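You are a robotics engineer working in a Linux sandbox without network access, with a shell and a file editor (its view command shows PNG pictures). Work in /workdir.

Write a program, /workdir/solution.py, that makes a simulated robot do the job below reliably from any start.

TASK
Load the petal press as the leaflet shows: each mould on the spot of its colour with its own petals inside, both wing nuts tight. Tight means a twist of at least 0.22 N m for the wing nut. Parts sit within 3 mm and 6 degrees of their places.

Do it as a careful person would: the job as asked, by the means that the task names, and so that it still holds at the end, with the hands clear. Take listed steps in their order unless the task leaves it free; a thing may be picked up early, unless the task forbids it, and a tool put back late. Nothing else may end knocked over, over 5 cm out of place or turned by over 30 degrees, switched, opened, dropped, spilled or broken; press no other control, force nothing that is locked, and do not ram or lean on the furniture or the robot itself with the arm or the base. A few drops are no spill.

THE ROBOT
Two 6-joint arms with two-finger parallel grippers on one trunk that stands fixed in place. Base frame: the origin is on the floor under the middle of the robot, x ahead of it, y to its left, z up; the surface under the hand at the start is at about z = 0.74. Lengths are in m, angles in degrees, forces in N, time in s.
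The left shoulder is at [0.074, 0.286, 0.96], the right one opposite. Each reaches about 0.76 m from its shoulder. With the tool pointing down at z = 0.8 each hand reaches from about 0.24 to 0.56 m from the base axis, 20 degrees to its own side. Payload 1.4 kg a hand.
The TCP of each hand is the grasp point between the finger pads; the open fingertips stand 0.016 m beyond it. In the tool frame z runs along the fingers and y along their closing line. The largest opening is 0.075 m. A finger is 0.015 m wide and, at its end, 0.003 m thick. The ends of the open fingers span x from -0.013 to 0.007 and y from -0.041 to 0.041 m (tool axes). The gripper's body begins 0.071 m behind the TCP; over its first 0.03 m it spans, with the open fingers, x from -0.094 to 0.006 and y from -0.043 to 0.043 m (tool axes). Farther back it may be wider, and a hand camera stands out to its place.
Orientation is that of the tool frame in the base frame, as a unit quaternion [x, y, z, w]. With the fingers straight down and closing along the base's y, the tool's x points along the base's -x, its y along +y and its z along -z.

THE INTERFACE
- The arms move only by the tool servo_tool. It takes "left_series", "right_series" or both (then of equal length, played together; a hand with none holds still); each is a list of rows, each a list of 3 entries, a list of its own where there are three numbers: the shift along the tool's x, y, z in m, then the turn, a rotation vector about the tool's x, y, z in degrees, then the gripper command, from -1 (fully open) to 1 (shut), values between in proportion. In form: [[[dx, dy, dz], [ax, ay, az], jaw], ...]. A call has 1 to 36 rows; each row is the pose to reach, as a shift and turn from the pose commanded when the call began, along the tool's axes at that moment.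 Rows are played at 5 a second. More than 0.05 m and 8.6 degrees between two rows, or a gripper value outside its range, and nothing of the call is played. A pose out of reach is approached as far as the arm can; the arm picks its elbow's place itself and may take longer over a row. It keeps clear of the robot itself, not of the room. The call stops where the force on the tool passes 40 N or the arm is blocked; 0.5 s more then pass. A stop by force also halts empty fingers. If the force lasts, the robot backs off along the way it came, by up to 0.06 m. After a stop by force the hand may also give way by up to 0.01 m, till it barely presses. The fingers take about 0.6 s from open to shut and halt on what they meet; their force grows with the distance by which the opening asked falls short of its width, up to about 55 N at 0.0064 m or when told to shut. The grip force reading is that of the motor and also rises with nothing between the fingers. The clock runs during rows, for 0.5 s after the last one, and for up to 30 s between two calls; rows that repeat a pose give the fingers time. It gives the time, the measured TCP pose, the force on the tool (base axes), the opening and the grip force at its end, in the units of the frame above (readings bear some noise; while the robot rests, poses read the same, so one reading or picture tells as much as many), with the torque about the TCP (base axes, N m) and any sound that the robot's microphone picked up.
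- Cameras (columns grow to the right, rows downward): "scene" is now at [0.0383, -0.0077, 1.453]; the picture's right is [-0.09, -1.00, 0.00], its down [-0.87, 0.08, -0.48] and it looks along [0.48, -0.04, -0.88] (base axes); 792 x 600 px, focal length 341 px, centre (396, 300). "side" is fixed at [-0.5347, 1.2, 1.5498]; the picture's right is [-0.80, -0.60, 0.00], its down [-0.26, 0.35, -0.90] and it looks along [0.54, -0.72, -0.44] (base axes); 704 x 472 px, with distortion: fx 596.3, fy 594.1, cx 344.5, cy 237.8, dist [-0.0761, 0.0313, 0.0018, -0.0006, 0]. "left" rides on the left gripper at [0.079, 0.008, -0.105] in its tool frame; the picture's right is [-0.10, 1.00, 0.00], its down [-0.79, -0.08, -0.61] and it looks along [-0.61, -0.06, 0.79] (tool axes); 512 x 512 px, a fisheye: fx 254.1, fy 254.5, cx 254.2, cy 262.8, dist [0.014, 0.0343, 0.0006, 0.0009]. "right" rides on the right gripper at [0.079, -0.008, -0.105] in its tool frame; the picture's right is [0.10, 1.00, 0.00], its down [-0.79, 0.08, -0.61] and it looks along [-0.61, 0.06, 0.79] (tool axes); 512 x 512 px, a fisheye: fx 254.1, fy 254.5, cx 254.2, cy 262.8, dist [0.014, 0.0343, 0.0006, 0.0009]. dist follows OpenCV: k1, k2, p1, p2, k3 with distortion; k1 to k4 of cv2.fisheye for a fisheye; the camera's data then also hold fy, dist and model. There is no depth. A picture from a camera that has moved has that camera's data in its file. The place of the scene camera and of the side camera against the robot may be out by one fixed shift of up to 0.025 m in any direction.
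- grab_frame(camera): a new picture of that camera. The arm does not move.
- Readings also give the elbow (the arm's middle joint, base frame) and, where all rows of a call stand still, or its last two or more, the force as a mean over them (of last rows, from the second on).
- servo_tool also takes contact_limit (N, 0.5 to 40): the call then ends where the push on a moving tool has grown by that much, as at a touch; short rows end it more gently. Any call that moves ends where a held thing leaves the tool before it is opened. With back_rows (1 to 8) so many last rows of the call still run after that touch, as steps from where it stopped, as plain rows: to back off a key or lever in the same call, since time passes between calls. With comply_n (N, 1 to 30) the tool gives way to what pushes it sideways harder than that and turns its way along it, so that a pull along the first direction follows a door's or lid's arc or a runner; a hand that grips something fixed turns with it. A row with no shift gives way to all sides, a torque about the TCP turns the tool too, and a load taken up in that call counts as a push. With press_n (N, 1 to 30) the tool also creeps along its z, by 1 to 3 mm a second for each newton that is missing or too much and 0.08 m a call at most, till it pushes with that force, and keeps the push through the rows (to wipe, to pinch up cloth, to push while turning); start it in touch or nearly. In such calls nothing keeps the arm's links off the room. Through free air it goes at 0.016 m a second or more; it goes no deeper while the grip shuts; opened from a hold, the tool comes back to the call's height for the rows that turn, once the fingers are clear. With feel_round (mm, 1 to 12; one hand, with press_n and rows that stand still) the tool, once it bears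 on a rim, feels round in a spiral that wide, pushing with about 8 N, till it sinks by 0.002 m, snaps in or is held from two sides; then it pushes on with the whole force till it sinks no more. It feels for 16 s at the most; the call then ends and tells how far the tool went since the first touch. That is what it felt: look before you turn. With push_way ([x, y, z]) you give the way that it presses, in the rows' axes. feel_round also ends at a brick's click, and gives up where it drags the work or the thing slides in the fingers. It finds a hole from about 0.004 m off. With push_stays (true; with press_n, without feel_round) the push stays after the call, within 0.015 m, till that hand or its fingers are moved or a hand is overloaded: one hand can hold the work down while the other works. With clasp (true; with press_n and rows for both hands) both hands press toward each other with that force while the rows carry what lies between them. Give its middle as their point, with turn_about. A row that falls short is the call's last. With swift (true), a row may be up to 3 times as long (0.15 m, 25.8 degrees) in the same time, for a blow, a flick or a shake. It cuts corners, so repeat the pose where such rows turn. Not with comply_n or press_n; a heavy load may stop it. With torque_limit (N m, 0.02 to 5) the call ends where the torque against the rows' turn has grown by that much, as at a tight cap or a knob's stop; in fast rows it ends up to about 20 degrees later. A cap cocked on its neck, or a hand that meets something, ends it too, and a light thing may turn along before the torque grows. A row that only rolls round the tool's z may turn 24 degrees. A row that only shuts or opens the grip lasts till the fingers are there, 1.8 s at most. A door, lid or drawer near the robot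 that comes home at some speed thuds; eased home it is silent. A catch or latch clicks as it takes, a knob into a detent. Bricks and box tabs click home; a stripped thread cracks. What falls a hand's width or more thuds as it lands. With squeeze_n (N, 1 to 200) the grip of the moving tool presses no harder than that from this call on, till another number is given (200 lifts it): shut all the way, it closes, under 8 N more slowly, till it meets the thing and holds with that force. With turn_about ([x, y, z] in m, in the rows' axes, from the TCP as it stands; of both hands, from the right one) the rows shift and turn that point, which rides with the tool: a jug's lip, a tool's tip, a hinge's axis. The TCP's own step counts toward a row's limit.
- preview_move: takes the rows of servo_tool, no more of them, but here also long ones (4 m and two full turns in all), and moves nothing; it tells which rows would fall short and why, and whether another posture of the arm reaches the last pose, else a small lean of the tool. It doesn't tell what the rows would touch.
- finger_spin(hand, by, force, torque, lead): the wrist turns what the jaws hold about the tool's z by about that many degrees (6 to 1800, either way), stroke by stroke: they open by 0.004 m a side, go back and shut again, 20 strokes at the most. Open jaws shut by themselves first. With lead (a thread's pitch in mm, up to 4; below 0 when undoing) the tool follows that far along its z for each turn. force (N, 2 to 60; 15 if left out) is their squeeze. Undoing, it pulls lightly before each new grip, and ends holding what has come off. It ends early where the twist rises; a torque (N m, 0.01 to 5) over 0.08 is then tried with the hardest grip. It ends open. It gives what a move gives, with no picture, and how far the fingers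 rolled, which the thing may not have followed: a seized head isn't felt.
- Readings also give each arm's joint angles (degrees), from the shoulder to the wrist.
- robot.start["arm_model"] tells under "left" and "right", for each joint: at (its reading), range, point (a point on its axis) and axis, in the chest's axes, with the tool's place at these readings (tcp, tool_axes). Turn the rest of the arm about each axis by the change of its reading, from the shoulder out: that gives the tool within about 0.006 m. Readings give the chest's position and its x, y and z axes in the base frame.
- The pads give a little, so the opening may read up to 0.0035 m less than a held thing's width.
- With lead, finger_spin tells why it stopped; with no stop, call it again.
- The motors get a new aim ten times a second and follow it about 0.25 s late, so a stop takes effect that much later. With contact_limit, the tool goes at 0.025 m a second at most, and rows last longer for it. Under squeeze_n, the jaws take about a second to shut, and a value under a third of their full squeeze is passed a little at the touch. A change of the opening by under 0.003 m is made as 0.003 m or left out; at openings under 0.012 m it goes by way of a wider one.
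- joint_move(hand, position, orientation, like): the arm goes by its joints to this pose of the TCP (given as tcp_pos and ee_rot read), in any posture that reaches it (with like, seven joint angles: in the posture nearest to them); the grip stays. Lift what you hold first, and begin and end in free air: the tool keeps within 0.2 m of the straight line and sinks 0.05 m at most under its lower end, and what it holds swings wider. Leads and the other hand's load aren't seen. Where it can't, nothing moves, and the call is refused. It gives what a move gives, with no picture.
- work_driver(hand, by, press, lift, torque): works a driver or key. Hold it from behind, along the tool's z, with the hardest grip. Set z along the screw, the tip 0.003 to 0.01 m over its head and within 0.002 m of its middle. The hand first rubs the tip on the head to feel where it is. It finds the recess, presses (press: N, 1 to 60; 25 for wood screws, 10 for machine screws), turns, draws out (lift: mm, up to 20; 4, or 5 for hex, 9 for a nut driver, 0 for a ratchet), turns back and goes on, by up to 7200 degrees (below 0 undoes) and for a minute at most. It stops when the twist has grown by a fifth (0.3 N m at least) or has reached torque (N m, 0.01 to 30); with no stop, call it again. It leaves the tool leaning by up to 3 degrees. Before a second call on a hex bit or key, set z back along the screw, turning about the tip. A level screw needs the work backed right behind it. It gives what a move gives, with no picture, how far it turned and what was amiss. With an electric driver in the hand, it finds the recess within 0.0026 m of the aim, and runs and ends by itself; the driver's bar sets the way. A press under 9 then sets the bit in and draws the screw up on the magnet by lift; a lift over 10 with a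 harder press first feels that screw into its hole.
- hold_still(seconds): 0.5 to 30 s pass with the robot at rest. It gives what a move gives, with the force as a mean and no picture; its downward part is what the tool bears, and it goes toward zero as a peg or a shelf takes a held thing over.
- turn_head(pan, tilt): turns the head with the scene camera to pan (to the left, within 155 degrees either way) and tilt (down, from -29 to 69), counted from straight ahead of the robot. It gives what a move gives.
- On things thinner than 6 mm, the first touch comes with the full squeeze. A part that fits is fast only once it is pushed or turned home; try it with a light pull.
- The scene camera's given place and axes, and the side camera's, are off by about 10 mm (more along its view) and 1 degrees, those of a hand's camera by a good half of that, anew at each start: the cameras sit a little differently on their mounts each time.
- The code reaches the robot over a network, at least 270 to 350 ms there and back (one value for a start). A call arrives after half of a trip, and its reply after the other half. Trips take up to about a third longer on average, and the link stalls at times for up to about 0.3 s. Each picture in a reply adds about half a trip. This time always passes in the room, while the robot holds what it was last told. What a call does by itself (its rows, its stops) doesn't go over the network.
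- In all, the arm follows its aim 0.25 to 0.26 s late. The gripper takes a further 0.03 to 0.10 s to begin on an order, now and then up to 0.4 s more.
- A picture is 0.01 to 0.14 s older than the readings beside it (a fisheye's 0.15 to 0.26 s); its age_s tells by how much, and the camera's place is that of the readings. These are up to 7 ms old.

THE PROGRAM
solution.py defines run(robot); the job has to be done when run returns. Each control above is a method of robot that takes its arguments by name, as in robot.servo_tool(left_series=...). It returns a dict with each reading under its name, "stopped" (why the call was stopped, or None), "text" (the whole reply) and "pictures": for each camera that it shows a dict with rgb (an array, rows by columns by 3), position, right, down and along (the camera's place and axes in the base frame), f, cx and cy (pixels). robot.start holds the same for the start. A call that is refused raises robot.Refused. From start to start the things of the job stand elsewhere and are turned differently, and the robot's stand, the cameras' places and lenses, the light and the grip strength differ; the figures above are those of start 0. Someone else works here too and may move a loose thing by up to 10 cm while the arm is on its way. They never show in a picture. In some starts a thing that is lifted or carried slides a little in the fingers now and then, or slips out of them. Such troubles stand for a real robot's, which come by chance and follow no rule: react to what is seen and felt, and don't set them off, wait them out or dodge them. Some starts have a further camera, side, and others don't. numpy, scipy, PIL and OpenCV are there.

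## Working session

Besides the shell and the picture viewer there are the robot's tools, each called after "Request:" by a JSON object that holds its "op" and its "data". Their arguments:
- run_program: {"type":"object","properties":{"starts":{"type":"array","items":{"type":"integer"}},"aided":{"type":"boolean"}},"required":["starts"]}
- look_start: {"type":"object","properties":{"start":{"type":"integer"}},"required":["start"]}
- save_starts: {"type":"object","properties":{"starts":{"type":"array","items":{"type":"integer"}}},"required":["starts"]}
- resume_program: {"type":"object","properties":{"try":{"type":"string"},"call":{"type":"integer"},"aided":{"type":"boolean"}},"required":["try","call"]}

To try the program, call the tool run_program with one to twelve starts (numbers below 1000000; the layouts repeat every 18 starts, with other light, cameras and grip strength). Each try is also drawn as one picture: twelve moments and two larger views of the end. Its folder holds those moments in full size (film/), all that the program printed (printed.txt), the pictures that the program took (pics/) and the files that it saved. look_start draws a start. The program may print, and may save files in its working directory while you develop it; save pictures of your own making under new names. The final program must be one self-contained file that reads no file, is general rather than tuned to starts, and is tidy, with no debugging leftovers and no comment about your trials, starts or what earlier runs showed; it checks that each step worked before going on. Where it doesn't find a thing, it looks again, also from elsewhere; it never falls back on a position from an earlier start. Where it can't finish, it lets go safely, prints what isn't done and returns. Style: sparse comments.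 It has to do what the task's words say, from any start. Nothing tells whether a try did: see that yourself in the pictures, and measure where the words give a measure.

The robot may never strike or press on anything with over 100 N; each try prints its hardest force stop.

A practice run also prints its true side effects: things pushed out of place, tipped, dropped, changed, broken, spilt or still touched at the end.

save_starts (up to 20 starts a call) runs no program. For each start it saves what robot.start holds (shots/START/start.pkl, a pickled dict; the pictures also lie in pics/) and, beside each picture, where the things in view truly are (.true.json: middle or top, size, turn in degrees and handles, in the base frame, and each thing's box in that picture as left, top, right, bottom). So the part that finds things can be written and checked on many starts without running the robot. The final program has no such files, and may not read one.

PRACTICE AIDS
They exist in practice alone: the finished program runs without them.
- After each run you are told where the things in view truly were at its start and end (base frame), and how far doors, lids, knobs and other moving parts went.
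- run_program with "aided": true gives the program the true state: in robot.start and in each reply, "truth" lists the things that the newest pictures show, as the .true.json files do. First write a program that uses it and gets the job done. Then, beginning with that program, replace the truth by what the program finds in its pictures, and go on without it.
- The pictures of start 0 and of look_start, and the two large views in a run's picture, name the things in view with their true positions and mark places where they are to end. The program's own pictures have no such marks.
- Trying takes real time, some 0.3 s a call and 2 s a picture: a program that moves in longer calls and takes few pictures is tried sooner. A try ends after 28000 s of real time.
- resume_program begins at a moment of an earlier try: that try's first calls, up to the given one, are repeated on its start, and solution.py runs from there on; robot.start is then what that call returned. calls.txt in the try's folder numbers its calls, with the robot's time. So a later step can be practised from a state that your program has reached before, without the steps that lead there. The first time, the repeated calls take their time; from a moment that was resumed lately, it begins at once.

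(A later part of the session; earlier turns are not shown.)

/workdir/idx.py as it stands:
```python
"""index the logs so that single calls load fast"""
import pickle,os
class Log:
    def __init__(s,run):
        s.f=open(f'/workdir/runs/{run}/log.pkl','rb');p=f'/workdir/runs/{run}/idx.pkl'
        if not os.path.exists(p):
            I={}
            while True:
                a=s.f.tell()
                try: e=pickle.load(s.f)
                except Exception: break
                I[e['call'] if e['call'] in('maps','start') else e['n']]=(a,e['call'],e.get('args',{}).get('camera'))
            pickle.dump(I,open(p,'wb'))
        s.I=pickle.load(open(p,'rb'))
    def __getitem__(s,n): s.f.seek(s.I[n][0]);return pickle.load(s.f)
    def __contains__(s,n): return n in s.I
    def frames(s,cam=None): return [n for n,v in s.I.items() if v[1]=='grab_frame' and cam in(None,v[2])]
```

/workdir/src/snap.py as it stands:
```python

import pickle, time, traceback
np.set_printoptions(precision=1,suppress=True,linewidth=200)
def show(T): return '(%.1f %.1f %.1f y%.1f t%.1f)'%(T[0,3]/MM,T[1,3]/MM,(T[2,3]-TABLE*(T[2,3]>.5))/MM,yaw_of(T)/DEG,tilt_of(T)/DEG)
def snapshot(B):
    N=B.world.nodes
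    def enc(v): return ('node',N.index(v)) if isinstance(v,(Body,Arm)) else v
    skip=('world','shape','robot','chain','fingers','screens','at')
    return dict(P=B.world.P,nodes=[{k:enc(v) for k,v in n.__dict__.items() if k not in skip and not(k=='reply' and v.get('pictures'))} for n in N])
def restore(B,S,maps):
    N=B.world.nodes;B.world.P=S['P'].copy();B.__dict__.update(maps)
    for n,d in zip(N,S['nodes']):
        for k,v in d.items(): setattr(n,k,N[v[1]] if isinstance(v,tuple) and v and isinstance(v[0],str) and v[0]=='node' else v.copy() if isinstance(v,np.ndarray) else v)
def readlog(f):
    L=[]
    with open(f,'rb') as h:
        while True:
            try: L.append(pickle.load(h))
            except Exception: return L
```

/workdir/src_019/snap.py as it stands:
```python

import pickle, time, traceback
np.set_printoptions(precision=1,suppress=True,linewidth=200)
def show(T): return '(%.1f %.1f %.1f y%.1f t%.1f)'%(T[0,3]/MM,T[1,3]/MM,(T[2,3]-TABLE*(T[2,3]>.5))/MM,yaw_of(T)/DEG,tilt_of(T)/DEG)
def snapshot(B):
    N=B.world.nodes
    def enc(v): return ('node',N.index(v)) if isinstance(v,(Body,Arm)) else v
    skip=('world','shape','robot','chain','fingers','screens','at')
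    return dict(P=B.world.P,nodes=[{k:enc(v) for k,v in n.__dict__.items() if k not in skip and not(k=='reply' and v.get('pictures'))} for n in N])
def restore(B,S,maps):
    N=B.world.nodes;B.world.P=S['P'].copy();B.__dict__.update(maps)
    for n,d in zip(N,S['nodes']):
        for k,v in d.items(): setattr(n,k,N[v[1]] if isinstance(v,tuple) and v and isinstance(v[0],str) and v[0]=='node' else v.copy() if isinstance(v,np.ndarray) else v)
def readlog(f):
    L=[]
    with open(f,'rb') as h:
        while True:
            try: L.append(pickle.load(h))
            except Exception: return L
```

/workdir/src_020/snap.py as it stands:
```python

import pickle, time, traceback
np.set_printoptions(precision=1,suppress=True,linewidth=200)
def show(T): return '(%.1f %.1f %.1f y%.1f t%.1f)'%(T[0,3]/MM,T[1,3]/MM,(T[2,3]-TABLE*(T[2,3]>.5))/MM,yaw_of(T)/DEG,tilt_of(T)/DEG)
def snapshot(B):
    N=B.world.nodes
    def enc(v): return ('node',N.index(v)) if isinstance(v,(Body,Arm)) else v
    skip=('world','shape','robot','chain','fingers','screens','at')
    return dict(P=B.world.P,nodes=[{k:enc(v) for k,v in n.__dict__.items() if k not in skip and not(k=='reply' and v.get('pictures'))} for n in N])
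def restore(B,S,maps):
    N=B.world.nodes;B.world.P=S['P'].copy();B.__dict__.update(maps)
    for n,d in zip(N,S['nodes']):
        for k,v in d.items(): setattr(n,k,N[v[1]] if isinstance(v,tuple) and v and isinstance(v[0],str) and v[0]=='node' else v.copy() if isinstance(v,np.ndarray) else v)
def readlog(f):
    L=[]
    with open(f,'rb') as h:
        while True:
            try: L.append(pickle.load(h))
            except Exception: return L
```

Request:
{"op": "run_program", "data": {"starts": [70,90,91,92,95,97,98,99,100,102,103,105], "aided": true}}

```text
start 70: the program ran to its end; ended at 2703 s after 963 calls; force stops 0; side effects: none; picture: runs/020_start70/film.png
truly, at the start (base frame, m): petal press base middle [0.488, -0.075, 0.782], turned -98.0 degrees; white lower mould middle [0.599, 0.379, 0.753], turned -163.0 degrees; cosmos petal stack middle [0.505, -0.324, 0.759], turned -90.0 degrees; white mould lid middle [0.607, 0.228, 0.747], turned -110.0 degrees; blue lower mould middle [0.436, 0.16, 0.753], turned -108.0 degrees; rose petal stack middle [0.507, -0.428, 0.759], turned -90.0 degrees; blue mould lid middle [0.356, 0.383, 0.747], turned -19.0 degrees; teal lower mould middle [0.516, 0.28, 0.753], turned 153.0 degrees; poppy petal stack middle [0.507, -0.272, 0.759], turned -90.0 degrees; teal mould lid middle [0.358, 0.165, 0.747], turned -82.0 degrees; yellow lower mould middle [0.434, 0.244, 0.753], turned 153.0 degrees; lily petal stack middle [0.506, -0.376, 0.759], turned -90.0 degrees; yellow mould lid middle [0.433, 0.344, 0.747], turned 84.0 degrees; clamp bar middle [0.374, -0.057, 0.747], turned 82.0 degrees; stop sleeve middle [0.524, -0.489, 0.757], turned 31.0 degrees; thick washer middle [0.413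, -0.359, 0.743], turned -120.0 degrees
truly, at the end (base frame, m): petal press base middle [0.488, -0.075, 0.782], turned -98.0 degrees; white lower mould middle [0.499, -0.003, 0.769], turned -98.0 degrees; cosmos petal stack middle [0.499, -0.004, 0.771], turned -98.0 degrees; white mould lid middle [0.499, -0.003, 0.782], turned -98.0 degrees; blue lower mould middle [0.492, -0.051, 0.769], turned -98.0 degrees; rose petal stack middle [0.494, -0.051, 0.771], turned -94.0 degrees; blue mould lid middle [0.493, -0.051, 0.782], turned -98.0 degrees; teal lower mould middle [0.486, -0.1, 0.769], turned -98.0 degrees; poppy petal stack middle [0.488, -0.1, 0.771], turned -98.0 degrees; teal mould lid middle [0.485, -0.1, 0.782], turned -98.0 degrees; yellow lower mould middle [0.478, -0.149, 0.769], turned -98.0 degrees; lily petal stack middle [0.479, -0.149, 0.771], turned -98.0 degrees; yellow mould lid middle [0.478, -0.149, 0.782], turned -98.0 degrees; clamp bar middle [0.489, -0.075, 0.797], turned 82.0 degrees; stop sleeve middle [0.505, 0.047, 0.773], turned 113.0 degrees; thick washer middle [0.505, 0.047, 0.806], turned -41.0 degrees
[] t 2702
real 4623 cpu 152 calls 963

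start 90: the program ran to its end; ended at 2285 s after 815 calls; force stops 0; side effects: none; picture: runs/020_start90/film.png
truly, at the start (base frame, m): petal press base middle [0.415, -0.099, 0.782], turned -89.0 degrees; white lower mould middle [0.468, 0.199, 0.753], turned -45.0 degrees; cosmos petal stack middle [0.421, -0.358, 0.759], turned -82.0 degrees; white mould lid middle [0.557, 0.192, 0.747], turned -143.0 degrees; blue lower mould middle [0.431, 0.101, 0.753], turned 27.0 degrees; rose petal stack middle [0.438, -0.46, 0.759], turned -82.0 degrees; blue mould lid middle [0.388, 0.358, 0.747], turned -47.0 degrees; teal lower mould middle [0.494, 0.293, 0.753], turned 92.0 degrees; poppy petal stack middle [0.415, -0.306, 0.759], turned -82.0 degrees; teal mould lid middle [0.373, 0.212, 0.747], turned -62.0 degrees; yellow lower mould middle [0.338, 0.122, 0.753], turned -98.0 degrees; lily petal stack middle [0.429, -0.409, 0.759], turned -82.0 degrees; yellow mould lid middle [0.313, 0.347, 0.747], turned -3.0 degrees; clamp bar middle [0.333, -0.123, 0.747], turned -90.0 degrees; stop sleeve middle [0.279, -0.285, 0.757], turned 20.0 degrees; thick washer middle [0.326, -0.309, 0.743], turned -65.0 degrees
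truly, at the end (base frame, m): petal press base middle [0.415, -0.099, 0.782], turned -89.0 degrees; white lower mould middle [0.414, -0.025, 0.769], turned -89.0 degrees; cosmos petal stack middle [0.414, -0.025, 0.771], turned -91.0 degrees; white mould lid middle [0.415, -0.025, 0.782], turned -89.0 degrees; blue lower mould middle [0.414, -0.075, 0.769], turned -89.0 degrees; rose petal stack middle [0.416, -0.075, 0.771], turned -90.0 degrees; blue mould lid middle [0.414, -0.075, 0.782], turned -90.0 degrees; teal lower mould middle [0.415, -0.125, 0.769], turned -90.0 degrees; poppy petal stack middle [0.417, -0.125, 0.771], turned -91.0 degrees; teal mould lid middle [0.415, -0.125, 0.782], turned -90.0 degrees; yellow lower mould middle [0.417, -0.174, 0.769], turned -89.0 degrees; lily petal stack middle [0.418, -0.173, 0.771], turned -89.0 degrees; yellow mould lid middle [0.417, -0.173, 0.782], turned -89.0 degrees; clamp bar middle [0.414, -0.099, 0.797], turned -89.0 degrees; stop sleeve middle [0.417, -0.223, 0.773], turned -114.0 degrees; thick washer middle [0.416, -0.223, 0.806], turned -141.0 degrees
[] t 2284
real 4045 cpu 145 calls 815

start 91: the program ran to its end; ended at 3355 s after 822 calls; force stops 1, the hardest at 40 N; side effects: none; picture: runs/020_start91/film.png
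truly, at the start (base frame, m): petal press base middle [0.41, -0.017, 0.782], turned 84.0 degrees; white lower mould middle [0.518, 0.297, 0.753], turned 25.0 degrees; cosmos petal stack middle [0.445, -0.267, 0.759], turned -87.0 degrees; white mould lid middle [0.318, 0.2, 0.747], turned 143.0 degrees; blue lower mould middle [0.319, 0.323, 0.753], turned 49.0 degrees; rose petal stack middle [0.452, -0.37, 0.759], turned -87.0 degrees; blue mould lid middle [0.428, 0.434, 0.747], turned 60.0 degrees; teal lower mould middle [0.441, 0.345, 0.753], turned 100.0 degrees; poppy petal stack middle [0.443, -0.215, 0.759], turned -87.0 degrees; teal mould lid middle [0.592, 0.425, 0.747], turned -62.0 degrees; yellow lower mould middle [0.429, 0.234, 0.753], turned -29.0 degrees; lily petal stack middle [0.448, -0.319, 0.759], turned -87.0 degrees; yellow mould lid middle [0.342, 0.447, 0.747], turned 24.0 degrees; clamp bar middle [0.307, -0.037, 0.747], turned 94.0 degrees; stop sleeve middle [0.495, 0.063, 0.757], turned 66.0 degrees; thick washer middle [0.325, -0.295, 0.743], turned -148.0 degrees
truly, at the end (base frame, m): petal press base middle [0.438, -0.277, 0.782], turned 128.0 degrees; white lower mould middle [0.484, -0.335, 0.769], turned 128.0 degrees; cosmos petal stack middle [0.485, -0.336, 0.771], turned 128.0 degrees; white mould lid middle [0.485, -0.336, 0.782], turned 129.0 degrees; blue lower mould middle [0.453, -0.296, 0.769], turned 128.0 degrees; rose petal stack middle [0.453, -0.297, 0.771], turned 128.0 degrees; blue mould lid middle [0.453, -0.297, 0.782], turned 128.0 degrees; teal lower mould middle [0.423, -0.258, 0.769], turned 128.0 degrees; poppy petal stack middle [0.421, -0.259, 0.771], turned 127.0 degrees; teal mould lid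 middle [0.423, -0.258, 0.782], turned 128.0 degrees; yellow lower mould middle [0.393, -0.219, 0.769], turned 128.0 degrees; lily petal stack middle [0.393, -0.219, 0.771], turned 129.0 degrees; yellow mould lid middle [0.393, -0.219, 0.782], turned 128.0 degrees; clamp bar middle [0.439, -0.276, 0.797], turned 128.0 degrees; stop sleeve middle [0.362, -0.179, 0.773], turned 104.0 degrees; thick washer middle [0.515, -0.374, 0.807], turned 143.0 degrees
['white lid is not fitted', 'blue lid is not fitted', 'teal lid is not fitted'] t 3355
real 5859 cpu 1120 calls 822

start 92: the program ran to its end; ended at 2847 s after 1064 calls; force stops 0; side effects: none; picture: runs/020_start92/film.png
truly, at the start (base frame, m): petal press base middle [0.561, -0.074, 0.782], turned -92.0 degrees; white lower mould middle [0.524, 0.377, 0.753], turned 151.0 degrees; cosmos petal stack middle [0.525, -0.351, 0.759], turned -75.0 degrees; white mould lid middle [0.418, 0.161, 0.747], turned -28.0 degrees; blue lower mould middle [0.565, 0.127, 0.753], turned -100.0 degrees; rose petal stack middle [0.554, -0.451, 0.759], turned -75.0 degrees; blue mould lid middle [0.408, 0.389, 0.747], turned -107.0 degrees; teal lower mould middle [0.667, 0.235, 0.753], turned 55.0 degrees; poppy petal stack middle [0.513, -0.301, 0.759], turned -75.0 degrees; teal mould lid middle [0.655, 0.367, 0.747], turned -28.0 degrees; yellow lower mould middle [0.565, 0.235, 0.753], turned -144.0 degrees; lily petal stack middle [0.539, -0.402, 0.759], turned -75.0 degrees; yellow mould lid middle [0.467, 0.243, 0.747], turned -69.0 degrees; clamp bar middle [0.465, -0.031, 0.747], turned -98.0 degrees; stop sleeve middle [0.389, -0.098, 0.757], turned 127.0 degrees; thick washer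 middle [0.481, -0.219, 0.743], turned -59.0 degrees
truly, at the end (base frame, m): petal press base middle [0.561, -0.074, 0.782], turned -92.0 degrees; white lower mould middle [0.563, 0.0, 0.769], turned -92.0 degrees; cosmos petal stack middle [0.563, -0.001, 0.771], turned -91.0 degrees; white mould lid middle [0.563, 0.0, 0.782], turned -92.0 degrees; blue lower mould middle [0.562, -0.049, 0.769], turned -92.0 degrees; rose petal stack middle [0.564, -0.049, 0.771], turned -91.0 degrees; blue mould lid middle [0.562, -0.048, 0.782], turned -92.0 degrees; teal lower mould middle [0.56, -0.099, 0.769], turned -91.0 degrees; poppy petal stack middle [0.562, -0.099, 0.771], turned -92.0 degrees; teal mould lid middle [0.56, -0.099, 0.782], turned -91.0 degrees; yellow lower mould middle [0.56, -0.148, 0.769], turned -92.0 degrees; lily petal stack middle [0.561, -0.149, 0.771], turned -92.0 degrees; yellow mould lid middle [0.56, -0.148, 0.782], turned -91.0 degrees; clamp bar middle [0.561, -0.074, 0.797], turned -92.0 degrees; stop sleeve middle [0.564, 0.051, 0.773], turned 155.0 degrees; thick washer middle [0.558, -0.197, 0.806], turned -38.0 degrees
[] t 2847
real 4923 cpu 170 calls 1064

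start 95: the program ran to its end; ended at 3060 s after 1100 calls; force stops 0; side effects: none; picture: runs/020_start95/film.png
truly, at the start (base frame, m): petal press base middle [0.522, -0.111, 0.782], turned -89.0 degrees; white lower mould middle [0.593, 0.345, 0.753], turned -50.0 degrees; cosmos petal stack middle [0.544, -0.394, 0.759], turned -95.0 degrees; white mould lid middle [0.42, 0.062, 0.747], turned -78.0 degrees; blue lower mould middle [0.573, 0.193, 0.753], turned -179.0 degrees; rose petal stack middle [0.537, -0.498, 0.759], turned -95.0 degrees; blue mould lid middle [0.392, 0.239, 0.747], turned -67.0 degrees; teal lower mould middle [0.48, 0.28, 0.753], turned -115.0 degrees; poppy petal stack middle [0.55, -0.342, 0.759], turned -95.0 degrees; teal mould lid middle [0.417, 0.153, 0.747], turned 37.0 degrees; yellow lower mould middle [0.664, 0.195, 0.753], turned 137.0 degrees; lily petal stack middle [0.541, -0.446, 0.759], turned -95.0 degrees; yellow mould lid middle [0.554, 0.096, 0.747], turned 86.0 degrees; clamp bar middle [0.431, -0.145, 0.747], turned -89.0 degrees; stop sleeve middle [0.379, -0.097, 0.757], turned -51.0 degrees; thick washer middle [0.394, -0.332, 0.743], turned -6.0 degrees
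truly, at the end (base frame, m): petal press base middle [0.521, -0.111, 0.782], turned -90.0 degrees; white lower mould middle [0.521, -0.037, 0.769], turned -90.0 degrees; cosmos petal stack middle [0.52, -0.037, 0.771], turned -90.0 degrees; white mould lid middle [0.521, -0.038, 0.782], turned -90.0 degrees; blue lower mould middle [0.521, -0.087, 0.769], turned -90.0 degrees; rose petal stack middle [0.522, -0.086, 0.771], turned -89.0 degrees; blue mould lid middle [0.52, -0.087, 0.782], turned -90.0 degrees; teal lower mould middle [0.521, -0.135, 0.769], turned -90.0 degrees; poppy petal stack middle [0.522, -0.135, 0.771], turned -89.0 degrees; teal mould lid middle [0.521, -0.135, 0.782], turned -90.0 degrees; yellow lower mould middle [0.522, -0.186, 0.769], turned -90.0 degrees; lily petal stack middle [0.523, -0.186, 0.771], turned -89.0 degrees; yellow mould lid middle [0.522, -0.186, 0.782], turned -90.0 degrees; clamp bar middle [0.521, -0.111, 0.797], turned 90.0 degrees; stop sleeve middle [0.52, 0.013, 0.773], turned 112.0 degrees; thick washer middle [0.522, -0.235, 0.806], turned 172.0 degrees
[] t 3059
real 5213 cpu 214 calls 1100

start 97: the program ran to its end; ended at 2841 s after 1038 calls; force stops 0; side effects: none; picture: runs/020_start97/film.png
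truly, at the start (base frame, m): petal press base middle [0.508, -0.094, 0.782], turned -88.0 degrees; white lower mould middle [0.69, 0.231, 0.753], turned -164.0 degrees; cosmos petal stack middle [0.537, -0.353, 0.759], turned -86.0 degrees; white mould lid middle [0.603, 0.352, 0.747], turned 159.0 degrees; blue lower mould middle [0.566, 0.115, 0.753], turned -132.0 degrees; rose petal stack middle [0.547, -0.456, 0.759], turned -86.0 degrees; blue mould lid middle [0.497, 0.338, 0.747], turned 49.0 degrees; teal lower mould middle [0.395, 0.324, 0.753], turned -176.0 degrees; poppy petal stack middle [0.535, -0.301, 0.759], turned -86.0 degrees; teal mould lid middle [0.415, 0.121, 0.747], turned -49.0 degrees; yellow lower mould middle [0.696, 0.129, 0.753], turned -174.0 degrees; lily petal stack middle [0.542, -0.404, 0.759], turned -86.0 degrees; yellow mould lid middle [0.481, 0.254, 0.747], turned 147.0 degrees; clamp bar middle [0.408, -0.113, 0.747], turned 94.0 degrees; stop sleeve middle [0.39, -0.405, 0.757], turned 0.0 degrees; thick washer middle [0.466, -0.49, 0.743], turned -72.0 degrees
truly, at the end (base frame, m): petal press base middle [0.507, -0.094, 0.782], turned -88.0 degrees; white lower mould middle [0.506, -0.019, 0.769], turned -88.0 degrees; cosmos petal stack middle [0.506, -0.019, 0.771], turned -89.0 degrees; white mould lid middle [0.506, -0.019, 0.782], turned -88.0 degrees; blue lower mould middle [0.507, -0.069, 0.769], turned -88.0 degrees; rose petal stack middle [0.508, -0.068, 0.771], turned -89.0 degrees; blue mould lid middle [0.507, -0.068, 0.782], turned -88.0 degrees; teal lower mould middle [0.508, -0.118, 0.769], turned -89.0 degrees; poppy petal stack middle [0.509, -0.119, 0.771], turned -89.0 degrees; teal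 mould lid middle [0.509, -0.118, 0.782], turned -89.0 degrees; yellow lower mould middle [0.51, -0.169, 0.769], turned -89.0 degrees; lily petal stack middle [0.511, -0.169, 0.771], turned -88.0 degrees; yellow mould lid middle [0.51, -0.169, 0.782], turned -89.0 degrees; clamp bar middle [0.508, -0.094, 0.797], turned 92.0 degrees; stop sleeve middle [0.504, 0.03, 0.773], turned -103.0 degrees; thick washer middle [0.505, 0.029, 0.806], turned -162.0 degrees
[] t 2840
real 4874 cpu 162 calls 1038

start 98: the program ran to its end; ended at 2548 s after 875 calls; force stops 0; side effects: none; picture: runs/020_start98/film.png
truly, at the start (base frame, m): petal press base middle [0.414, -0.002, 0.782], turned -89.0 degrees; white lower mould middle [0.306, 0.244, 0.753], turned 177.0 degrees; cosmos petal stack middle [0.396, -0.289, 0.759], turned -91.0 degrees; white mould lid middle [0.312, 0.138, 0.747], turned 98.0 degrees; blue lower mould middle [0.387, 0.227, 0.753], turned 149.0 degrees; rose petal stack middle [0.396, -0.393, 0.759], turned -91.0 degrees; blue mould lid middle [0.24, 0.404, 0.747], turned 92.0 degrees; teal lower mould middle [0.535, 0.334, 0.753], turned -46.0 degrees; poppy petal stack middle [0.398, -0.237, 0.759], turned -91.0 degrees; teal mould lid middle [0.234, 0.177, 0.747], turned 34.0 degrees; yellow lower mould middle [0.497, 0.232, 0.753], turned 48.0 degrees; lily petal stack middle [0.396, -0.341, 0.759], turned -91.0 degrees; yellow mould lid middle [0.403, 0.365, 0.747], turned 153.0 degrees; clamp bar middle [0.274, -0.059, 0.747], turned -91.0 degrees; stop sleeve middle [0.55, -0.4, 0.757], turned 26.0 degrees; thick washer middle [0.319, -0.267, 0.743], turned -4.0 degrees
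truly, at the end (base frame, m): petal press base middle [0.413, -0.002, 0.782], turned -89.0 degrees; white lower mould middle [0.412, 0.072, 0.769], turned -89.0 degrees; cosmos petal stack middle [0.412, 0.072, 0.771], turned -89.0 degrees; white mould lid middle [0.412, 0.071, 0.782], turned -89.0 degrees; blue lower mould middle [0.414, 0.023, 0.769], turned -89.0 degrees; rose petal stack middle [0.415, 0.023, 0.771], turned -87.0 degrees; blue mould lid middle [0.414, 0.024, 0.782], turned -89.0 degrees; teal lower mould middle [0.413, -0.027, 0.769], turned -89.0 degrees; poppy petal stack middle [0.415, -0.028, 0.771], turned -89.0 degrees; teal mould lid middle [0.413, -0.027, 0.782], turned -89.0 degrees; yellow lower mould middle [0.414, -0.076, 0.769], turned -89.0 degrees; lily petal stack middle [0.416, -0.076, 0.771], turned -89.0 degrees; yellow mould lid middle [0.414, -0.075, 0.782], turned -88.0 degrees; clamp bar middle [0.413, -0.002, 0.797], turned -89.0 degrees; stop sleeve middle [0.412, 0.123, 0.773], turned -47.0 degrees; thick washer middle [0.411, 0.122, 0.806], turned 100.0 degrees
[] t 2548
real 4524 cpu 213 calls 875

start 99: the program ran to its end; ended at 2302 s after 781 calls; force stops 0; side effects: none; picture: runs/020_start99/film.png
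truly, at the start (base frame, m): petal press base middle [0.404, 0.013, 0.782], turned -89.0 degrees; white lower mould middle [0.388, 0.298, 0.753], turned 87.0 degrees; cosmos petal stack middle [0.405, -0.274, 0.759], turned -90.0 degrees; white mould lid middle [0.29, 0.187, 0.747], turned 117.0 degrees; blue lower mould middle [0.398, 0.224, 0.753], turned 116.0 degrees; rose petal stack middle [0.407, -0.378, 0.759], turned -90.0 degrees; blue mould lid middle [0.296, 0.444, 0.747], turned 143.0 degrees; teal lower mould middle [0.41, 0.455, 0.753], turned -33.0 degrees; poppy petal stack middle [0.407, -0.222, 0.759], turned -90.0 degrees; teal mould lid middle [0.291, 0.267, 0.747], turned -80.0 degrees; yellow lower mould middle [0.472, 0.361, 0.753], turned 162.0 degrees; lily petal stack middle [0.406, -0.326, 0.759], turned -90.0 degrees; yellow mould lid middle [0.266, 0.346, 0.747], turned -94.0 degrees; clamp bar middle [0.271, -0.019, 0.747], turned -93.0 degrees; stop sleeve middle [0.347, -0.314, 0.757], turned -96.0 degrees; thick washer middle [0.291, -0.308, 0.743], turned -59.0 degrees
truly, at the end (base frame, m): petal press base middle [0.404, 0.013, 0.782], turned -90.0 degrees; white lower mould middle [0.404, 0.086, 0.769], turned -90.0 degrees; cosmos petal stack middle [0.404, 0.085, 0.771], turned -89.0 degrees; white mould lid middle [0.404, 0.086, 0.782], turned -90.0 degrees; blue lower mould middle [0.403, 0.037, 0.769], turned -90.0 degrees; rose petal stack middle [0.405, 0.039, 0.771], turned -90.0 degrees; blue mould lid middle [0.403, 0.037, 0.782], turned -90.0 degrees; teal lower mould middle [0.405, -0.011, 0.769], turned -90.0 degrees; poppy petal stack middle [0.406, -0.012, 0.771], turned -89.0 degrees; teal mould lid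 middle [0.405, -0.011, 0.782], turned -89.0 degrees; yellow lower mould middle [0.405, -0.062, 0.769], turned -90.0 degrees; lily petal stack middle [0.406, -0.061, 0.771], turned -90.0 degrees; yellow mould lid middle [0.405, -0.061, 0.782], turned -89.0 degrees; clamp bar middle [0.404, 0.012, 0.797], turned -90.0 degrees; stop sleeve middle [0.405, -0.111, 0.773], turned -37.0 degrees; thick washer middle [0.404, -0.112, 0.806], turned 95.0 degrees
[] t 2302
real 4024 cpu 166 calls 781

start 100: the program ran to its end; ended at 2896 s after 1009 calls; force stops 0; side effects: none; picture: runs/020_start100/film.png
truly, at the start (base frame, m): petal press base middle [0.474, -0.161, 0.782], turned -87.0 degrees; white lower mould middle [0.503, 0.151, 0.753], turned -89.0 degrees; cosmos petal stack middle [0.493, -0.41, 0.759], turned -93.0 degrees; white mould lid middle [0.636, 0.148, 0.747], turned -154.0 degrees; blue lower mould middle [0.477, 0.052, 0.753], turned -103.0 degrees; rose petal stack middle [0.49, -0.514, 0.759], turned -93.0 degrees; blue mould lid middle [0.619, 0.255, 0.747], turned -154.0 degrees; teal lower mould middle [0.443, 0.3, 0.753], turned 29.0 degrees; poppy petal stack middle [0.497, -0.358, 0.759], turned -93.0 degrees; teal mould lid middle [0.369, 0.103, 0.747], turned -68.0 degrees; yellow lower mould middle [0.415, 0.183, 0.753], turned 3.0 degrees; lily petal stack middle [0.491, -0.462, 0.759], turned -93.0 degrees; yellow mould lid middle [0.335, 0.202, 0.747], turned 90.0 degrees; clamp bar middle [0.348, -0.144, 0.747], turned -95.0 degrees; stop sleeve middle [0.388, -0.511, 0.757], turned 95.0 degrees; thick washer middle [0.409, -0.555, 0.743], turned -166.0 degrees
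truly, at the end (base frame, m): petal press base middle [0.474, -0.161, 0.782], turned -87.0 degrees; white lower mould middle [0.47, -0.087, 0.769], turned -87.0 degrees; cosmos petal stack middle [0.469, -0.087, 0.771], turned -87.0 degrees; white mould lid middle [0.469, -0.087, 0.782], turned -87.0 degrees; blue lower mould middle [0.472, -0.136, 0.769], turned -87.0 degrees; rose petal stack middle [0.474, -0.136, 0.771], turned -88.0 degrees; blue mould lid middle [0.472, -0.136, 0.782], turned -87.0 degrees; teal lower mould middle [0.475, -0.186, 0.769], turned -86.0 degrees; poppy petal stack middle [0.476, -0.186, 0.771], turned -87.0 degrees; teal mould lid middle [0.475, -0.187, 0.782], turned -87.0 degrees; yellow lower mould middle [0.479, -0.235, 0.769], turned -87.0 degrees; lily petal stack middle [0.479, -0.234, 0.771], turned -86.0 degrees; yellow mould lid middle [0.478, -0.235, 0.782], turned -87.0 degrees; clamp bar middle [0.474, -0.161, 0.797], turned -87.0 degrees; stop sleeve middle [0.48, -0.285, 0.773], turned 143.0 degrees; thick washer middle [0.467, -0.038, 0.806], turned -78.0 degrees
[] t 2895
real 4913 cpu 197 calls 1009

start 102: the program ran to its end; ended at 2315 s after 809 calls; force stops 0; side effects: none; picture: runs/020_start102/film.png
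truly, at the start (base frame, m): petal press base middle [0.381, -0.108, 0.782], turned -94.0 degrees; white lower mould middle [0.405, 0.117, 0.753], turned -172.0 degrees; cosmos petal stack middle [0.407, -0.374, 0.759], turned -90.0 degrees; white mould lid middle [0.535, 0.149, 0.747], turned 16.0 degrees; blue lower mould middle [0.309, 0.235, 0.753], turned -34.0 degrees; rose petal stack middle [0.407, -0.478, 0.759], turned -90.0 degrees; blue mould lid middle [0.294, 0.322, 0.747], turned 143.0 degrees; teal lower mould middle [0.423, 0.247, 0.753], turned 10.0 degrees; poppy petal stack middle [0.408, -0.322, 0.759], turned -90.0 degrees; teal mould lid middle [0.326, 0.141, 0.747], turned 162.0 degrees; yellow lower mould middle [0.245, 0.116, 0.753], turned 98.0 degrees; lily petal stack middle [0.407, -0.426, 0.759], turned -90.0 degrees; yellow mould lid middle [0.53, 0.232, 0.747], turned -131.0 degrees; clamp bar middle [0.273, -0.109, 0.747], turned -90.0 degrees; stop sleeve middle [0.267, -0.535, 0.757], turned -5.0 degrees; thick washer middle [0.326, -0.351, 0.743], turned 127.0 degrees
truly, at the end (base frame, m): petal press base middle [0.381, -0.108, 0.782], turned -94.0 degrees; white lower mould middle [0.386, -0.035, 0.769], turned -95.0 degrees; cosmos petal stack middle [0.385, -0.035, 0.771], turned -94.0 degrees; white mould lid middle [0.387, -0.035, 0.782], turned -95.0 degrees; blue lower mould middle [0.382, -0.084, 0.769], turned -94.0 degrees; rose petal stack middle [0.384, -0.085, 0.771], turned -90.0 degrees; blue mould lid middle [0.382, -0.084, 0.782], turned -94.0 degrees; teal lower mould middle [0.379, -0.134, 0.769], turned -94.0 degrees; poppy petal stack middle [0.379, -0.134, 0.771], turned -95.0 degrees; teal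 mould lid middle [0.379, -0.133, 0.782], turned -95.0 degrees; yellow lower mould middle [0.376, -0.183, 0.769], turned -94.0 degrees; lily petal stack middle [0.377, -0.183, 0.771], turned -94.0 degrees; yellow mould lid middle [0.376, -0.183, 0.782], turned -94.0 degrees; clamp bar middle [0.38, -0.109, 0.797], turned -94.0 degrees; stop sleeve middle [0.372, -0.233, 0.773], turned -174.0 degrees; thick washer middle [0.389, 0.015, 0.806], turned -72.0 degrees
[] t 2314
real 4215 cpu 154 calls 809

start 103: the program ran to its end; ended at 2574 s after 925 calls; force stops 0; side effects: none; picture: runs/020_start103/film.png
truly, at the start (base frame, m): petal press base middle [0.496, 0.042, 0.782], turned -94.0 degrees; white lower mould middle [0.51, 0.45, 0.753], turned 93.0 degrees; cosmos petal stack middle [0.486, -0.213, 0.759], turned -89.0 degrees; white mould lid middle [0.365, 0.258, 0.747], turned -98.0 degrees; blue lower mould middle [0.513, 0.246, 0.753], turned 13.0 degrees; rose petal stack middle [0.489, -0.317, 0.759], turned -89.0 degrees; blue mould lid middle [0.373, 0.494, 0.747], turned -113.0 degrees; teal lower mould middle [0.595, 0.339, 0.753], turned 180.0 degrees; poppy petal stack middle [0.486, -0.161, 0.759], turned -89.0 degrees; teal mould lid middle [0.349, 0.393, 0.747], turned 89.0 degrees; yellow lower mould middle [0.49, 0.334, 0.753], turned -15.0 degrees; lily petal stack middle [0.487, -0.265, 0.759], turned -89.0 degrees; yellow mould lid middle [0.607, 0.459, 0.747], turned 35.0 degrees; clamp bar middle [0.403, 0.053, 0.747], turned 89.0 degrees; stop sleeve middle [0.418, -0.116, 0.757], turned 179.0 degrees; thick washer middle [0.359, -0.22, 0.743], turned -74.0 degrees
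truly, at the end (base frame, m): petal press base middle [0.496, 0.042, 0.782], turned -94.0 degrees; white lower mould middle [0.501, 0.116, 0.769], turned -93.0 degrees; cosmos petal stack middle [0.502, 0.116, 0.771], turned -93.0 degrees; white mould lid middle [0.501, 0.116, 0.782], turned -94.0 degrees; blue lower mould middle [0.497, 0.067, 0.769], turned -94.0 degrees; rose petal stack middle [0.497, 0.067, 0.771], turned -92.0 degrees; blue mould lid middle [0.496, 0.066, 0.782], turned -95.0 degrees; teal lower mould middle [0.494, 0.018, 0.769], turned -94.0 degrees; poppy petal stack middle [0.495, 0.018, 0.771], turned -94.0 degrees; teal mould lid middle [0.494, 0.018, 0.782], turned -94.0 degrees; yellow lower mould middle [0.49, -0.031, 0.769], turned -94.0 degrees; lily petal stack middle [0.491, -0.031, 0.771], turned -94.0 degrees; yellow mould lid middle [0.49, -0.031, 0.782], turned -94.0 degrees; clamp bar middle [0.496, 0.042, 0.797], turned 86.0 degrees; stop sleeve middle [0.504, 0.166, 0.773], turned -143.0 degrees; thick washer middle [0.487, -0.082, 0.806], turned -87.0 degrees
[] t 2573
real 4530 cpu 158 calls 925

start 105: the program ran to its end; ended at 2397 s after 816 calls; force stops 0; side effects: none; picture: runs/020_start105/film.png
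truly, at the start (base frame, m): petal press base middle [0.417, -0.168, 0.782], turned -92.0 degrees; white lower mould middle [0.459, 0.038, 0.753], turned -120.0 degrees; cosmos petal stack middle [0.499, -0.47, 0.759], turned -113.0 degrees; white mould lid middle [0.383, 0.137, 0.747], turned -109.0 degrees; blue lower mould middle [0.279, -0.164, 0.753], turned 167.0 degrees; rose petal stack middle [0.459, -0.567, 0.759], turned -113.0 degrees; blue mould lid middle [0.41, 0.268, 0.747], turned -82.0 degrees; teal lower mould middle [0.581, 0.125, 0.753], turned -79.0 degrees; poppy petal stack middle [0.52, -0.423, 0.759], turned -113.0 degrees; teal mould lid middle [0.325, 0.299, 0.747], turned -29.0 degrees; yellow lower mould middle [0.546, 0.248, 0.753], turned 143.0 degrees; lily petal stack middle [0.479, -0.518, 0.759], turned -113.0 degrees; yellow mould lid middle [0.383, 0.03, 0.747], turned 2.0 degrees; clamp bar middle [0.335, -0.17, 0.747], turned -90.0 degrees; stop sleeve middle [0.359, -0.349, 0.757], turned -78.0 degrees; thick washer middle [0.309, -0.479, 0.743], turned 179.0 degrees
truly, at the end (base frame, m): petal press base middle [0.418, -0.168, 0.782], turned -92.0 degrees; white lower mould middle [0.421, -0.095, 0.769], turned -93.0 degrees; cosmos petal stack middle [0.422, -0.095, 0.771], turned -93.0 degrees; white mould lid middle [0.421, -0.094, 0.782], turned -93.0 degrees; blue lower mould middle [0.418, -0.144, 0.769], turned -92.0 degrees; rose petal stack middle [0.419, -0.145, 0.771], turned -91.0 degrees; blue mould lid middle [0.418, -0.144, 0.782], turned -92.0 degrees; teal lower mould middle [0.417, -0.194, 0.769], turned -92.0 degrees; poppy petal stack middle [0.419, -0.194, 0.771], turned -89.0 degrees; teal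 mould lid middle [0.417, -0.194, 0.782], turned -92.0 degrees; yellow lower mould middle [0.415, -0.243, 0.769], turned -92.0 degrees; lily petal stack middle [0.414, -0.244, 0.771], turned -93.0 degrees; yellow mould lid middle [0.415, -0.243, 0.782], turned -92.0 degrees; clamp bar middle [0.417, -0.168, 0.797], turned -92.0 degrees; stop sleeve middle [0.413, -0.293, 0.773], turned 84.0 degrees; thick washer middle [0.412, -0.292, 0.806], turned 0.0 degrees
[] t 2397
real 4207 cpu 150 calls 816
```

```bash
cd /workdir; python sm.py 020 | grep -o "== [0-9]*\|<[^>]*>" | tr '\n' ' ' | sed 's/== /\n== /g'; echo; grep -n "PRINT\|WRENCH\|RESULT\|TEXT" runs/020_start91/notes.txt | tail -32 | cut -c1-190
```

```text
== 70 <fingers do not get round tM> <The press loaded and tight.> 
== 90 <The press loaded and tight.> 
== 91 <right arm stopped in row 15 (right hand): force on tool pass> <things have moved near N1> <found no way to fit BAR> <yL not as it was> <yL not as it was> <found no way to fit wL, bL, tL, yL> <yL not as it was> <yL not as it was> <yL not as it was> <yL not as it was> <Not done: wL not fitted; bL not fitted; tL not fitted; yL no> 
== 92 <left arm stopped in row 3 (left hand): held thing left tool> <left arm stopped in row 3 (left hand): held thing left tool> <The press loaded and tight.> 
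== 95 <N2 has slipped out> <left arm stopped in row 6 (left hand): held thing left tool> <N2 not as it was> <fingers do not get round N2> <N1 not as it was> <The press loaded and tight.> 
== 97 <tM not as it was> <The press loaded and tight.> 
== 98 <things have moved near wL> <The press loaded and tight.> 
== 99 <The press loaded and tight.> 
== 100 <fingers do not get round yM> <tL has slipped out> <yL not as it was> <fingers do not get round yL> <grip on N1 failed> <The press loaded and tight.> 
== 102 <The press loaded and tight.> 
== 103 <N1 does not go in> <The press loaded and tight.> 
== 105 <left arm stopped in row 7 (left hand): held thing left tool> <S1 not seated> <The press loaded and tight.> 
1495:776 t3023 TEXT servo_tool ['stops so far: 1, the hardest at 40 N']
1496:777 t3024 TEXT servo_tool ['stops so far: 1, the hardest at 40 N']
1508:779 t3033 TEXT servo_tool ['stops so far: 1, the hardest at 40 N']
1519:781 t3050 TEXT servo_tool ['stops so far: 1, the hardest at 40 N']
1530:783 t3058 TEXT servo_tool ['stops so far: 1, the hardest at 40 N']
1543:785 t3080 TEXT servo_tool ['stops so far: 1, the hardest at 40 N']
1544:786 t3081 TEXT joint_move ['stops so far: 1, the hardest at 40 N']
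1545:787 t3090 TEXT servo_tool ['stops so far: 1, the hardest at 40 N']
1546:788 t3094 TEXT servo_tool ['stops so far: 1, the hardest at 40 N']
1560:789 t3094 PRINT yellow lid is not as it was
1561:790 t3114 TEXT servo_tool ['stops so far: 1, the hardest at 40 N']
1576:792 t3142 TEXT servo_tool ['stops so far: 1, the hardest at 40 N']
1595:794 t3162 TEXT servo_tool ['stops so far: 1, the hardest at 40 N']
1596:795 t3163 TEXT servo_tool ['stops so far: 1, the hardest at 40 N']
1608:797 t3180 TEXT servo_tool ['stops so far: 1, the hardest at 40 N']
1619:799 t3201 TEXT servo_tool ['stops so far: 1, the hardest at 40 N']
1630:801 t3223 TEXT servo_tool ['stops so far: 1, the hardest at 40 N']
1642:803 t3240 TEXT servo_tool ['stops so far: 1, the hardest at 40 N']
1643:804 t3248 TEXT servo_tool ['stops so far: 1, the hardest at 40 N']
1644:805 t3250 TEXT servo_tool ['stops so far: 1, the hardest at 40 N']
1656:807 t3260 TEXT servo_tool ['stops so far: 1, the hardest at 40 N']
1667:809 t3274 TEXT servo_tool ['stops so far: 1, the hardest at 40 N']
1678:811 t3282 TEXT servo_tool ['stops so far: 1, the hardest at 40 N']
1691:813 t3298 TEXT servo_tool ['stops so far: 1, the hardest at 40 N']
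1692:814 t3299 TEXT joint_move ['stops so far: 1, the hardest at 40 N']
1693:815 t3307 TEXT servo_tool ['stops so far: 1, the hardest at 40 N']
1694:816 t3312 TEXT servo_tool ['stops so far: 1, the hardest at 40 N']
1707:817 t3312 PRINT yellow lid is not as it was
1708:818 t3327 TEXT servo_tool ['stops so far: 1, the hardest at 40 N']
1721:820 t3353 TEXT servo_tool ['stops so far: 1, the hardest at 40 N']
1722:821 t3355 TEXT servo_tool ['stops so far: 1, the hardest at 40 N']
1740:822 t3355 PRINT Not done: white lid is not fitted; blue lid is not fitted; teal lid is not fitted; yellow lid is not fitted; clamp bar is not fitted; nut 1 is not fitted; nut 2 is not f
```

```bash
cd /workdir && n=$(grep -n "PRINT the right arm stopped" runs/020_start91/notes.txt | cut -d: -f1); sed -n "$((n-32)),$((n+10))p" runs/020_start91/notes.txt | cut -c1-260
```

```text
549 t1447 PECK nut 1 1 5.18 [-1.2 -0.1  8.8] [-0.  -0.4 -0.1] 0.68 [ 5.5  0.2 19.2]
552 t1453 track right camera 0.77 missed: [('blue lid', 15, 0.4), ('teal lid', 45, 0.35), ('teal lower mould', 33, 0.06)]
552 t1453 THREAD 9.94
554 t1460 rest [-0.  -0.1 -0.4  0.7  0.1  0. ] [-0.3 -1.1  2.4]
556 t1464 track right camera 0.88 missed: []
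556 t1464 PECK nut 1 2 -1.37 [ 1.  -1.9 15.4] [-0.6 -0.4  0.2] 0.71 [ 5.7  0.2 19.4]
558 t1469 rest [ 0.  -0.2 -0.5  0.2  0.2  0.2] [1.2 0.6 4.3]
560 t1473 track right camera 0.88 missed: []
560 t1473 PECK nut 1 3 -1.09 [ 0.2  0.5 15.1] [-0.5 -0.2  0.1] 0.68 [ 5.8  0.2 19.7]
562 t1478 rest [-0.1 -0.3  0.8 -0.4 -0.2 -0.2] [-0.3 -0.4 -0.5]
564 t1481 track right camera 0.87 missed: []
564 t1481 PECK nut 1 4 5.37 [-1.3 -0.2  8.6] [-0.  -0.3  0.2] 0.66 [ 5.7  0.1 19.5]
567 t1488 track right camera 0.76 missed: [('blue lid', 15, 0.4), ('teal lid', 45, 0.37), ('teal lower mould', 30, 0.1)]
567 t1488 THREAD 9.83
569 t1495 rest [-0.1  0.   0.6 -0.5 -0.1 -0. ] [-0.2 -0.4 -2.8]
571 t1498 track right camera 0.88 missed: []
571 t1498 PECK nut 1 5 -1.17 [ 2.3 -2.5 15.2] [-0.7 -0.1  0.4] 0.69 [ 5.9  0.2 19.7]
573 t1503 rest [ 0.   0.   0.5 -0.1  0.2  0.1] [-1.2 -1.6 -3. ]
575 t1506 track right camera 0.89 missed: []
575 t1506 PECK nut 1 6 -0.99 [ 0.2 -0.1 15. ] [-0.6 -0.3  0.2] 0.82 [ 5.9  0.1 19.8]
577 t1512 rest [-0.1  0.5 -0.3  0.2 -0.  -0.1] [ 0.5 -0.8 -3.1]
579 t1515 track right camera 0.9 missed: []
579 t1515 PECK nut 1 7 -0.83 [ 0.7 -0.7 14.8] [-0.5 -0.3  0.2] 0.77 [ 5.9  0.1 19.9]
581 t1520 rest [-0.  -0.   0.2 -0.4  0.1  0. ] [ 0.9  0.3 -0.4]
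583 t1523 track right camera 0.88 missed: []
583 t1523 PECK nut 1 8 -0.74 [ 1.   0.9 14.7] [-0.2 -0.3  0.1] 0.75 [ 5.9  0.1 20.1]
585 t1529 rest [-0.  -0.  -0.2  0.5  0.  -0. ] [-0.4 -1.   1. ]
587 t1532 track right camera 0.88 missed: []
587 t1532 PECK nut 1 9 5.7 [-1.2 -0.3  8.3] [-0.3  0.1  0.2] 0.63 [ 5.9  0.1 20. ]
590 t1538 track right camera 0.76 missed: [('blue lid', 15, 0.4), ('teal lid', 46, 0.4), ('teal lower mould', 30, 0.06)]
590 t1538 THREAD 9.55
593 t1555 TEXT servo_tool ['stops so far: 1, the hardest at 40 N', 'stopped in row 15 (right hand): the force on the tool passed its limit at 40 N (the readings are from after the stop); the commanded pose is now the measured one']
593 t1555 PRINT the right arm stopped in row 15 (right hand): the force on the tool passed its limit at 40 N (the readings are from after the stop); the commanded pose is now the measured one
594 t1557 TEXT servo_tool ['stops so far: 1, the hardest at 40 N']
595 t1560 TEXT servo_tool ['stops so far: 1, the hardest at 40 N']
596 t1562 TEXT servo_tool ['stops so far: 1, the hardest at 40 N']
597 t1562 track right camera 0.78 missed: [('base', 146, 0.0), ('white lid', 32, 0.0), ('blue lid', 29, 0.0), ('teal lid', 22, 0.0), ('yellow lid', 19, 0.0), ('white lower mould', 14, 0.0), ('clamp bar', 143, 0.01), ('washer 1', 28, 0.0), ('washer 2', 13, 0.0)
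598 t1571 TEXT servo_tool ['stops so far: 1, the hardest at 40 N']
599 t1571 track head camera 0.27 missed: [('base', 97, 0.0), ('white lid', 16, 0.0), ('blue lid', 15, 0.0), ('teal lid', 14, 0.0), ('yellow lid', 16, 0.0), ('clamp bar', 86, 0.02), ('nut 2', 14, 0.0)]
599 t1571 seek base 0.36 (715.2 -10.1 0.0 y93.9 t0.0)
599 t1571 seek clamp bar 0.48 (435.6 -276.6 0.0 y129.8 t0.0)
599 t1571 seek fallen clamp bar 0.51 (437.3 -282.2 8.9 y125.0 t22.0)
599 t1571 seek white lid 0.3 (548.6 -228.2 0.0 y77.3 t0.0)
```

```bash
cd /workdir && for f in runs/01[579]*/notes.txt runs/020*/notes.txt; do echo -n "${f:5:12} "; grep "PECK nut\|THREAD" $f | awk '{ if ($3=="PECK") {last=14-$7; printf "."} else printf "[%.1f>%s] ", last, $4 }'; echo; done; sed -n '/^590 /,/^593 /p' runs/020_start91/notes.txt | head -5; python lv.py 020_start91 549 552 587 590 597 o k=3 s=2
```

```text
015_start19/ 
015_start20/ ..[7.2>6.95] .[8.1>7.51] 
015_start22/ ....[10.4>11.8] ...[10.4>14.33] ..[7.0>4.36] ...[7.0>6.38] 
015_start24/ .[4.9>5.92] .[8.2>7.28] 
015_start29/ .[6.3>6.42] ....[8.1>7.87] 
015_start31/ 
015_start32/ ...[7.7>7.67] ..[7.4>8.32] 
015_start33/ .[7.0>6.73] .[7.0>7.71] 
015_start34/ ..[6.7>5.1] .[7.1>7.27] 
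015_start35/ .[6.3>6.62] ....[6.1>6.51] 
017_start36/ .[5.1>5.86] .[6.9>8.06] 
017_start37/ .[5.5>4.37] .[6.7>7.48] 
017_start38/ ..[6.6>6.29] ...[7.9>7.57] 
017_start39/ 
017_start41/ .........[8.4>8.65] ..[8.0>7.14] 
017_start43/ .[6.8>7.25] ..[7.0>6.76] 
017_start44/ .[7.2>6.95] .[4.1>5.43] 
017_start45/ .[7.1>6.95] ...[7.5>7.52] 
017_start46/ ..[8.2>7.93] ..[9.3>8.45] 
017_start48/ .[4.5>5.67] ..[8.4>7.43] 
017_start49/ .[6.0>5.73] .[8.2>7.43] 
017_start51/ .[5.7>6.37] ..[6.6>7.11] 
019_start57/ .[8.0>8.1] ......[6.0>8.17] 
019_start58/ .[3.7>3.57] .[7.0>6.63] 
019_start60/ .......[5.1>6.49] .....[8.3>7.19] 
019_start65/ .[6.7>6.69] .[6.1>7.66] 
019_start68/ ..[6.6>6.61] .[7.2>6.28] 
019_start70/ 
019_start71/ ..[7.4>7.43] .[6.2>6.93] 
019_start76/ .[4.5>3.06] .[6.5>6.34] 
019_start78/ ...[4.7>5.63] .[10.1>7.61] 
019_start83/ .[6.6>6.64] .[7.4>8.6] 
019_start86/ .[6.3>5.96] ..[6.7>7.62] 
019_start88/ ....[6.8>6.78] .[6.6>6.98] 
020_start100 ..[5.1>6.03] .[6.5>7.19] 
020_start102 .[5.3>6.34] .[7.6>6.98] 
020_start103 .[5.8>6.36] ....[7.5>11.43] .[7.5>10.67] .......[6.5>6.6] 
020_start105 .[6.6>6.84] ..[7.2>8.28] 
020_start70/ ...[6.7>7.19] ..[9.3>7.19] 
020_start90/ .[4.4>5.07] .[6.5>6.93] 
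020_start91/ ..[5.4>4.1] ..[8.8>9.94] ...[8.6>9.83] .....[8.3>9.55] 
020_start92/ .[6.4>6.24] .[7.2>6.95] 
020_start95/ .[5.9>7.64] ...[6.3>6.85] 
020_start97/ .[6.8>7.49] .[7.2>6.85] 
020_start98/ .[7.7>7.39] .[6.0>5.55] 
020_start99/ .[7.2>7.15] .[7.4>7.32] 
590 t1538 track right camera 0.76 missed: [('blue lid', 15, 0.4), ('teal lid', 46, 0.4), ('teal lower mould', 30, 0.06)]
590 t1538 THREAD 9.55
593 t1555 TEXT servo_tool ['stops so far: 1, the hardest at 40 N', 'stopped in row 15 (right hand): the force on the tool passed its limit at 40 N (the readings are from after the stop); the commanded pose is now the measured one']
```

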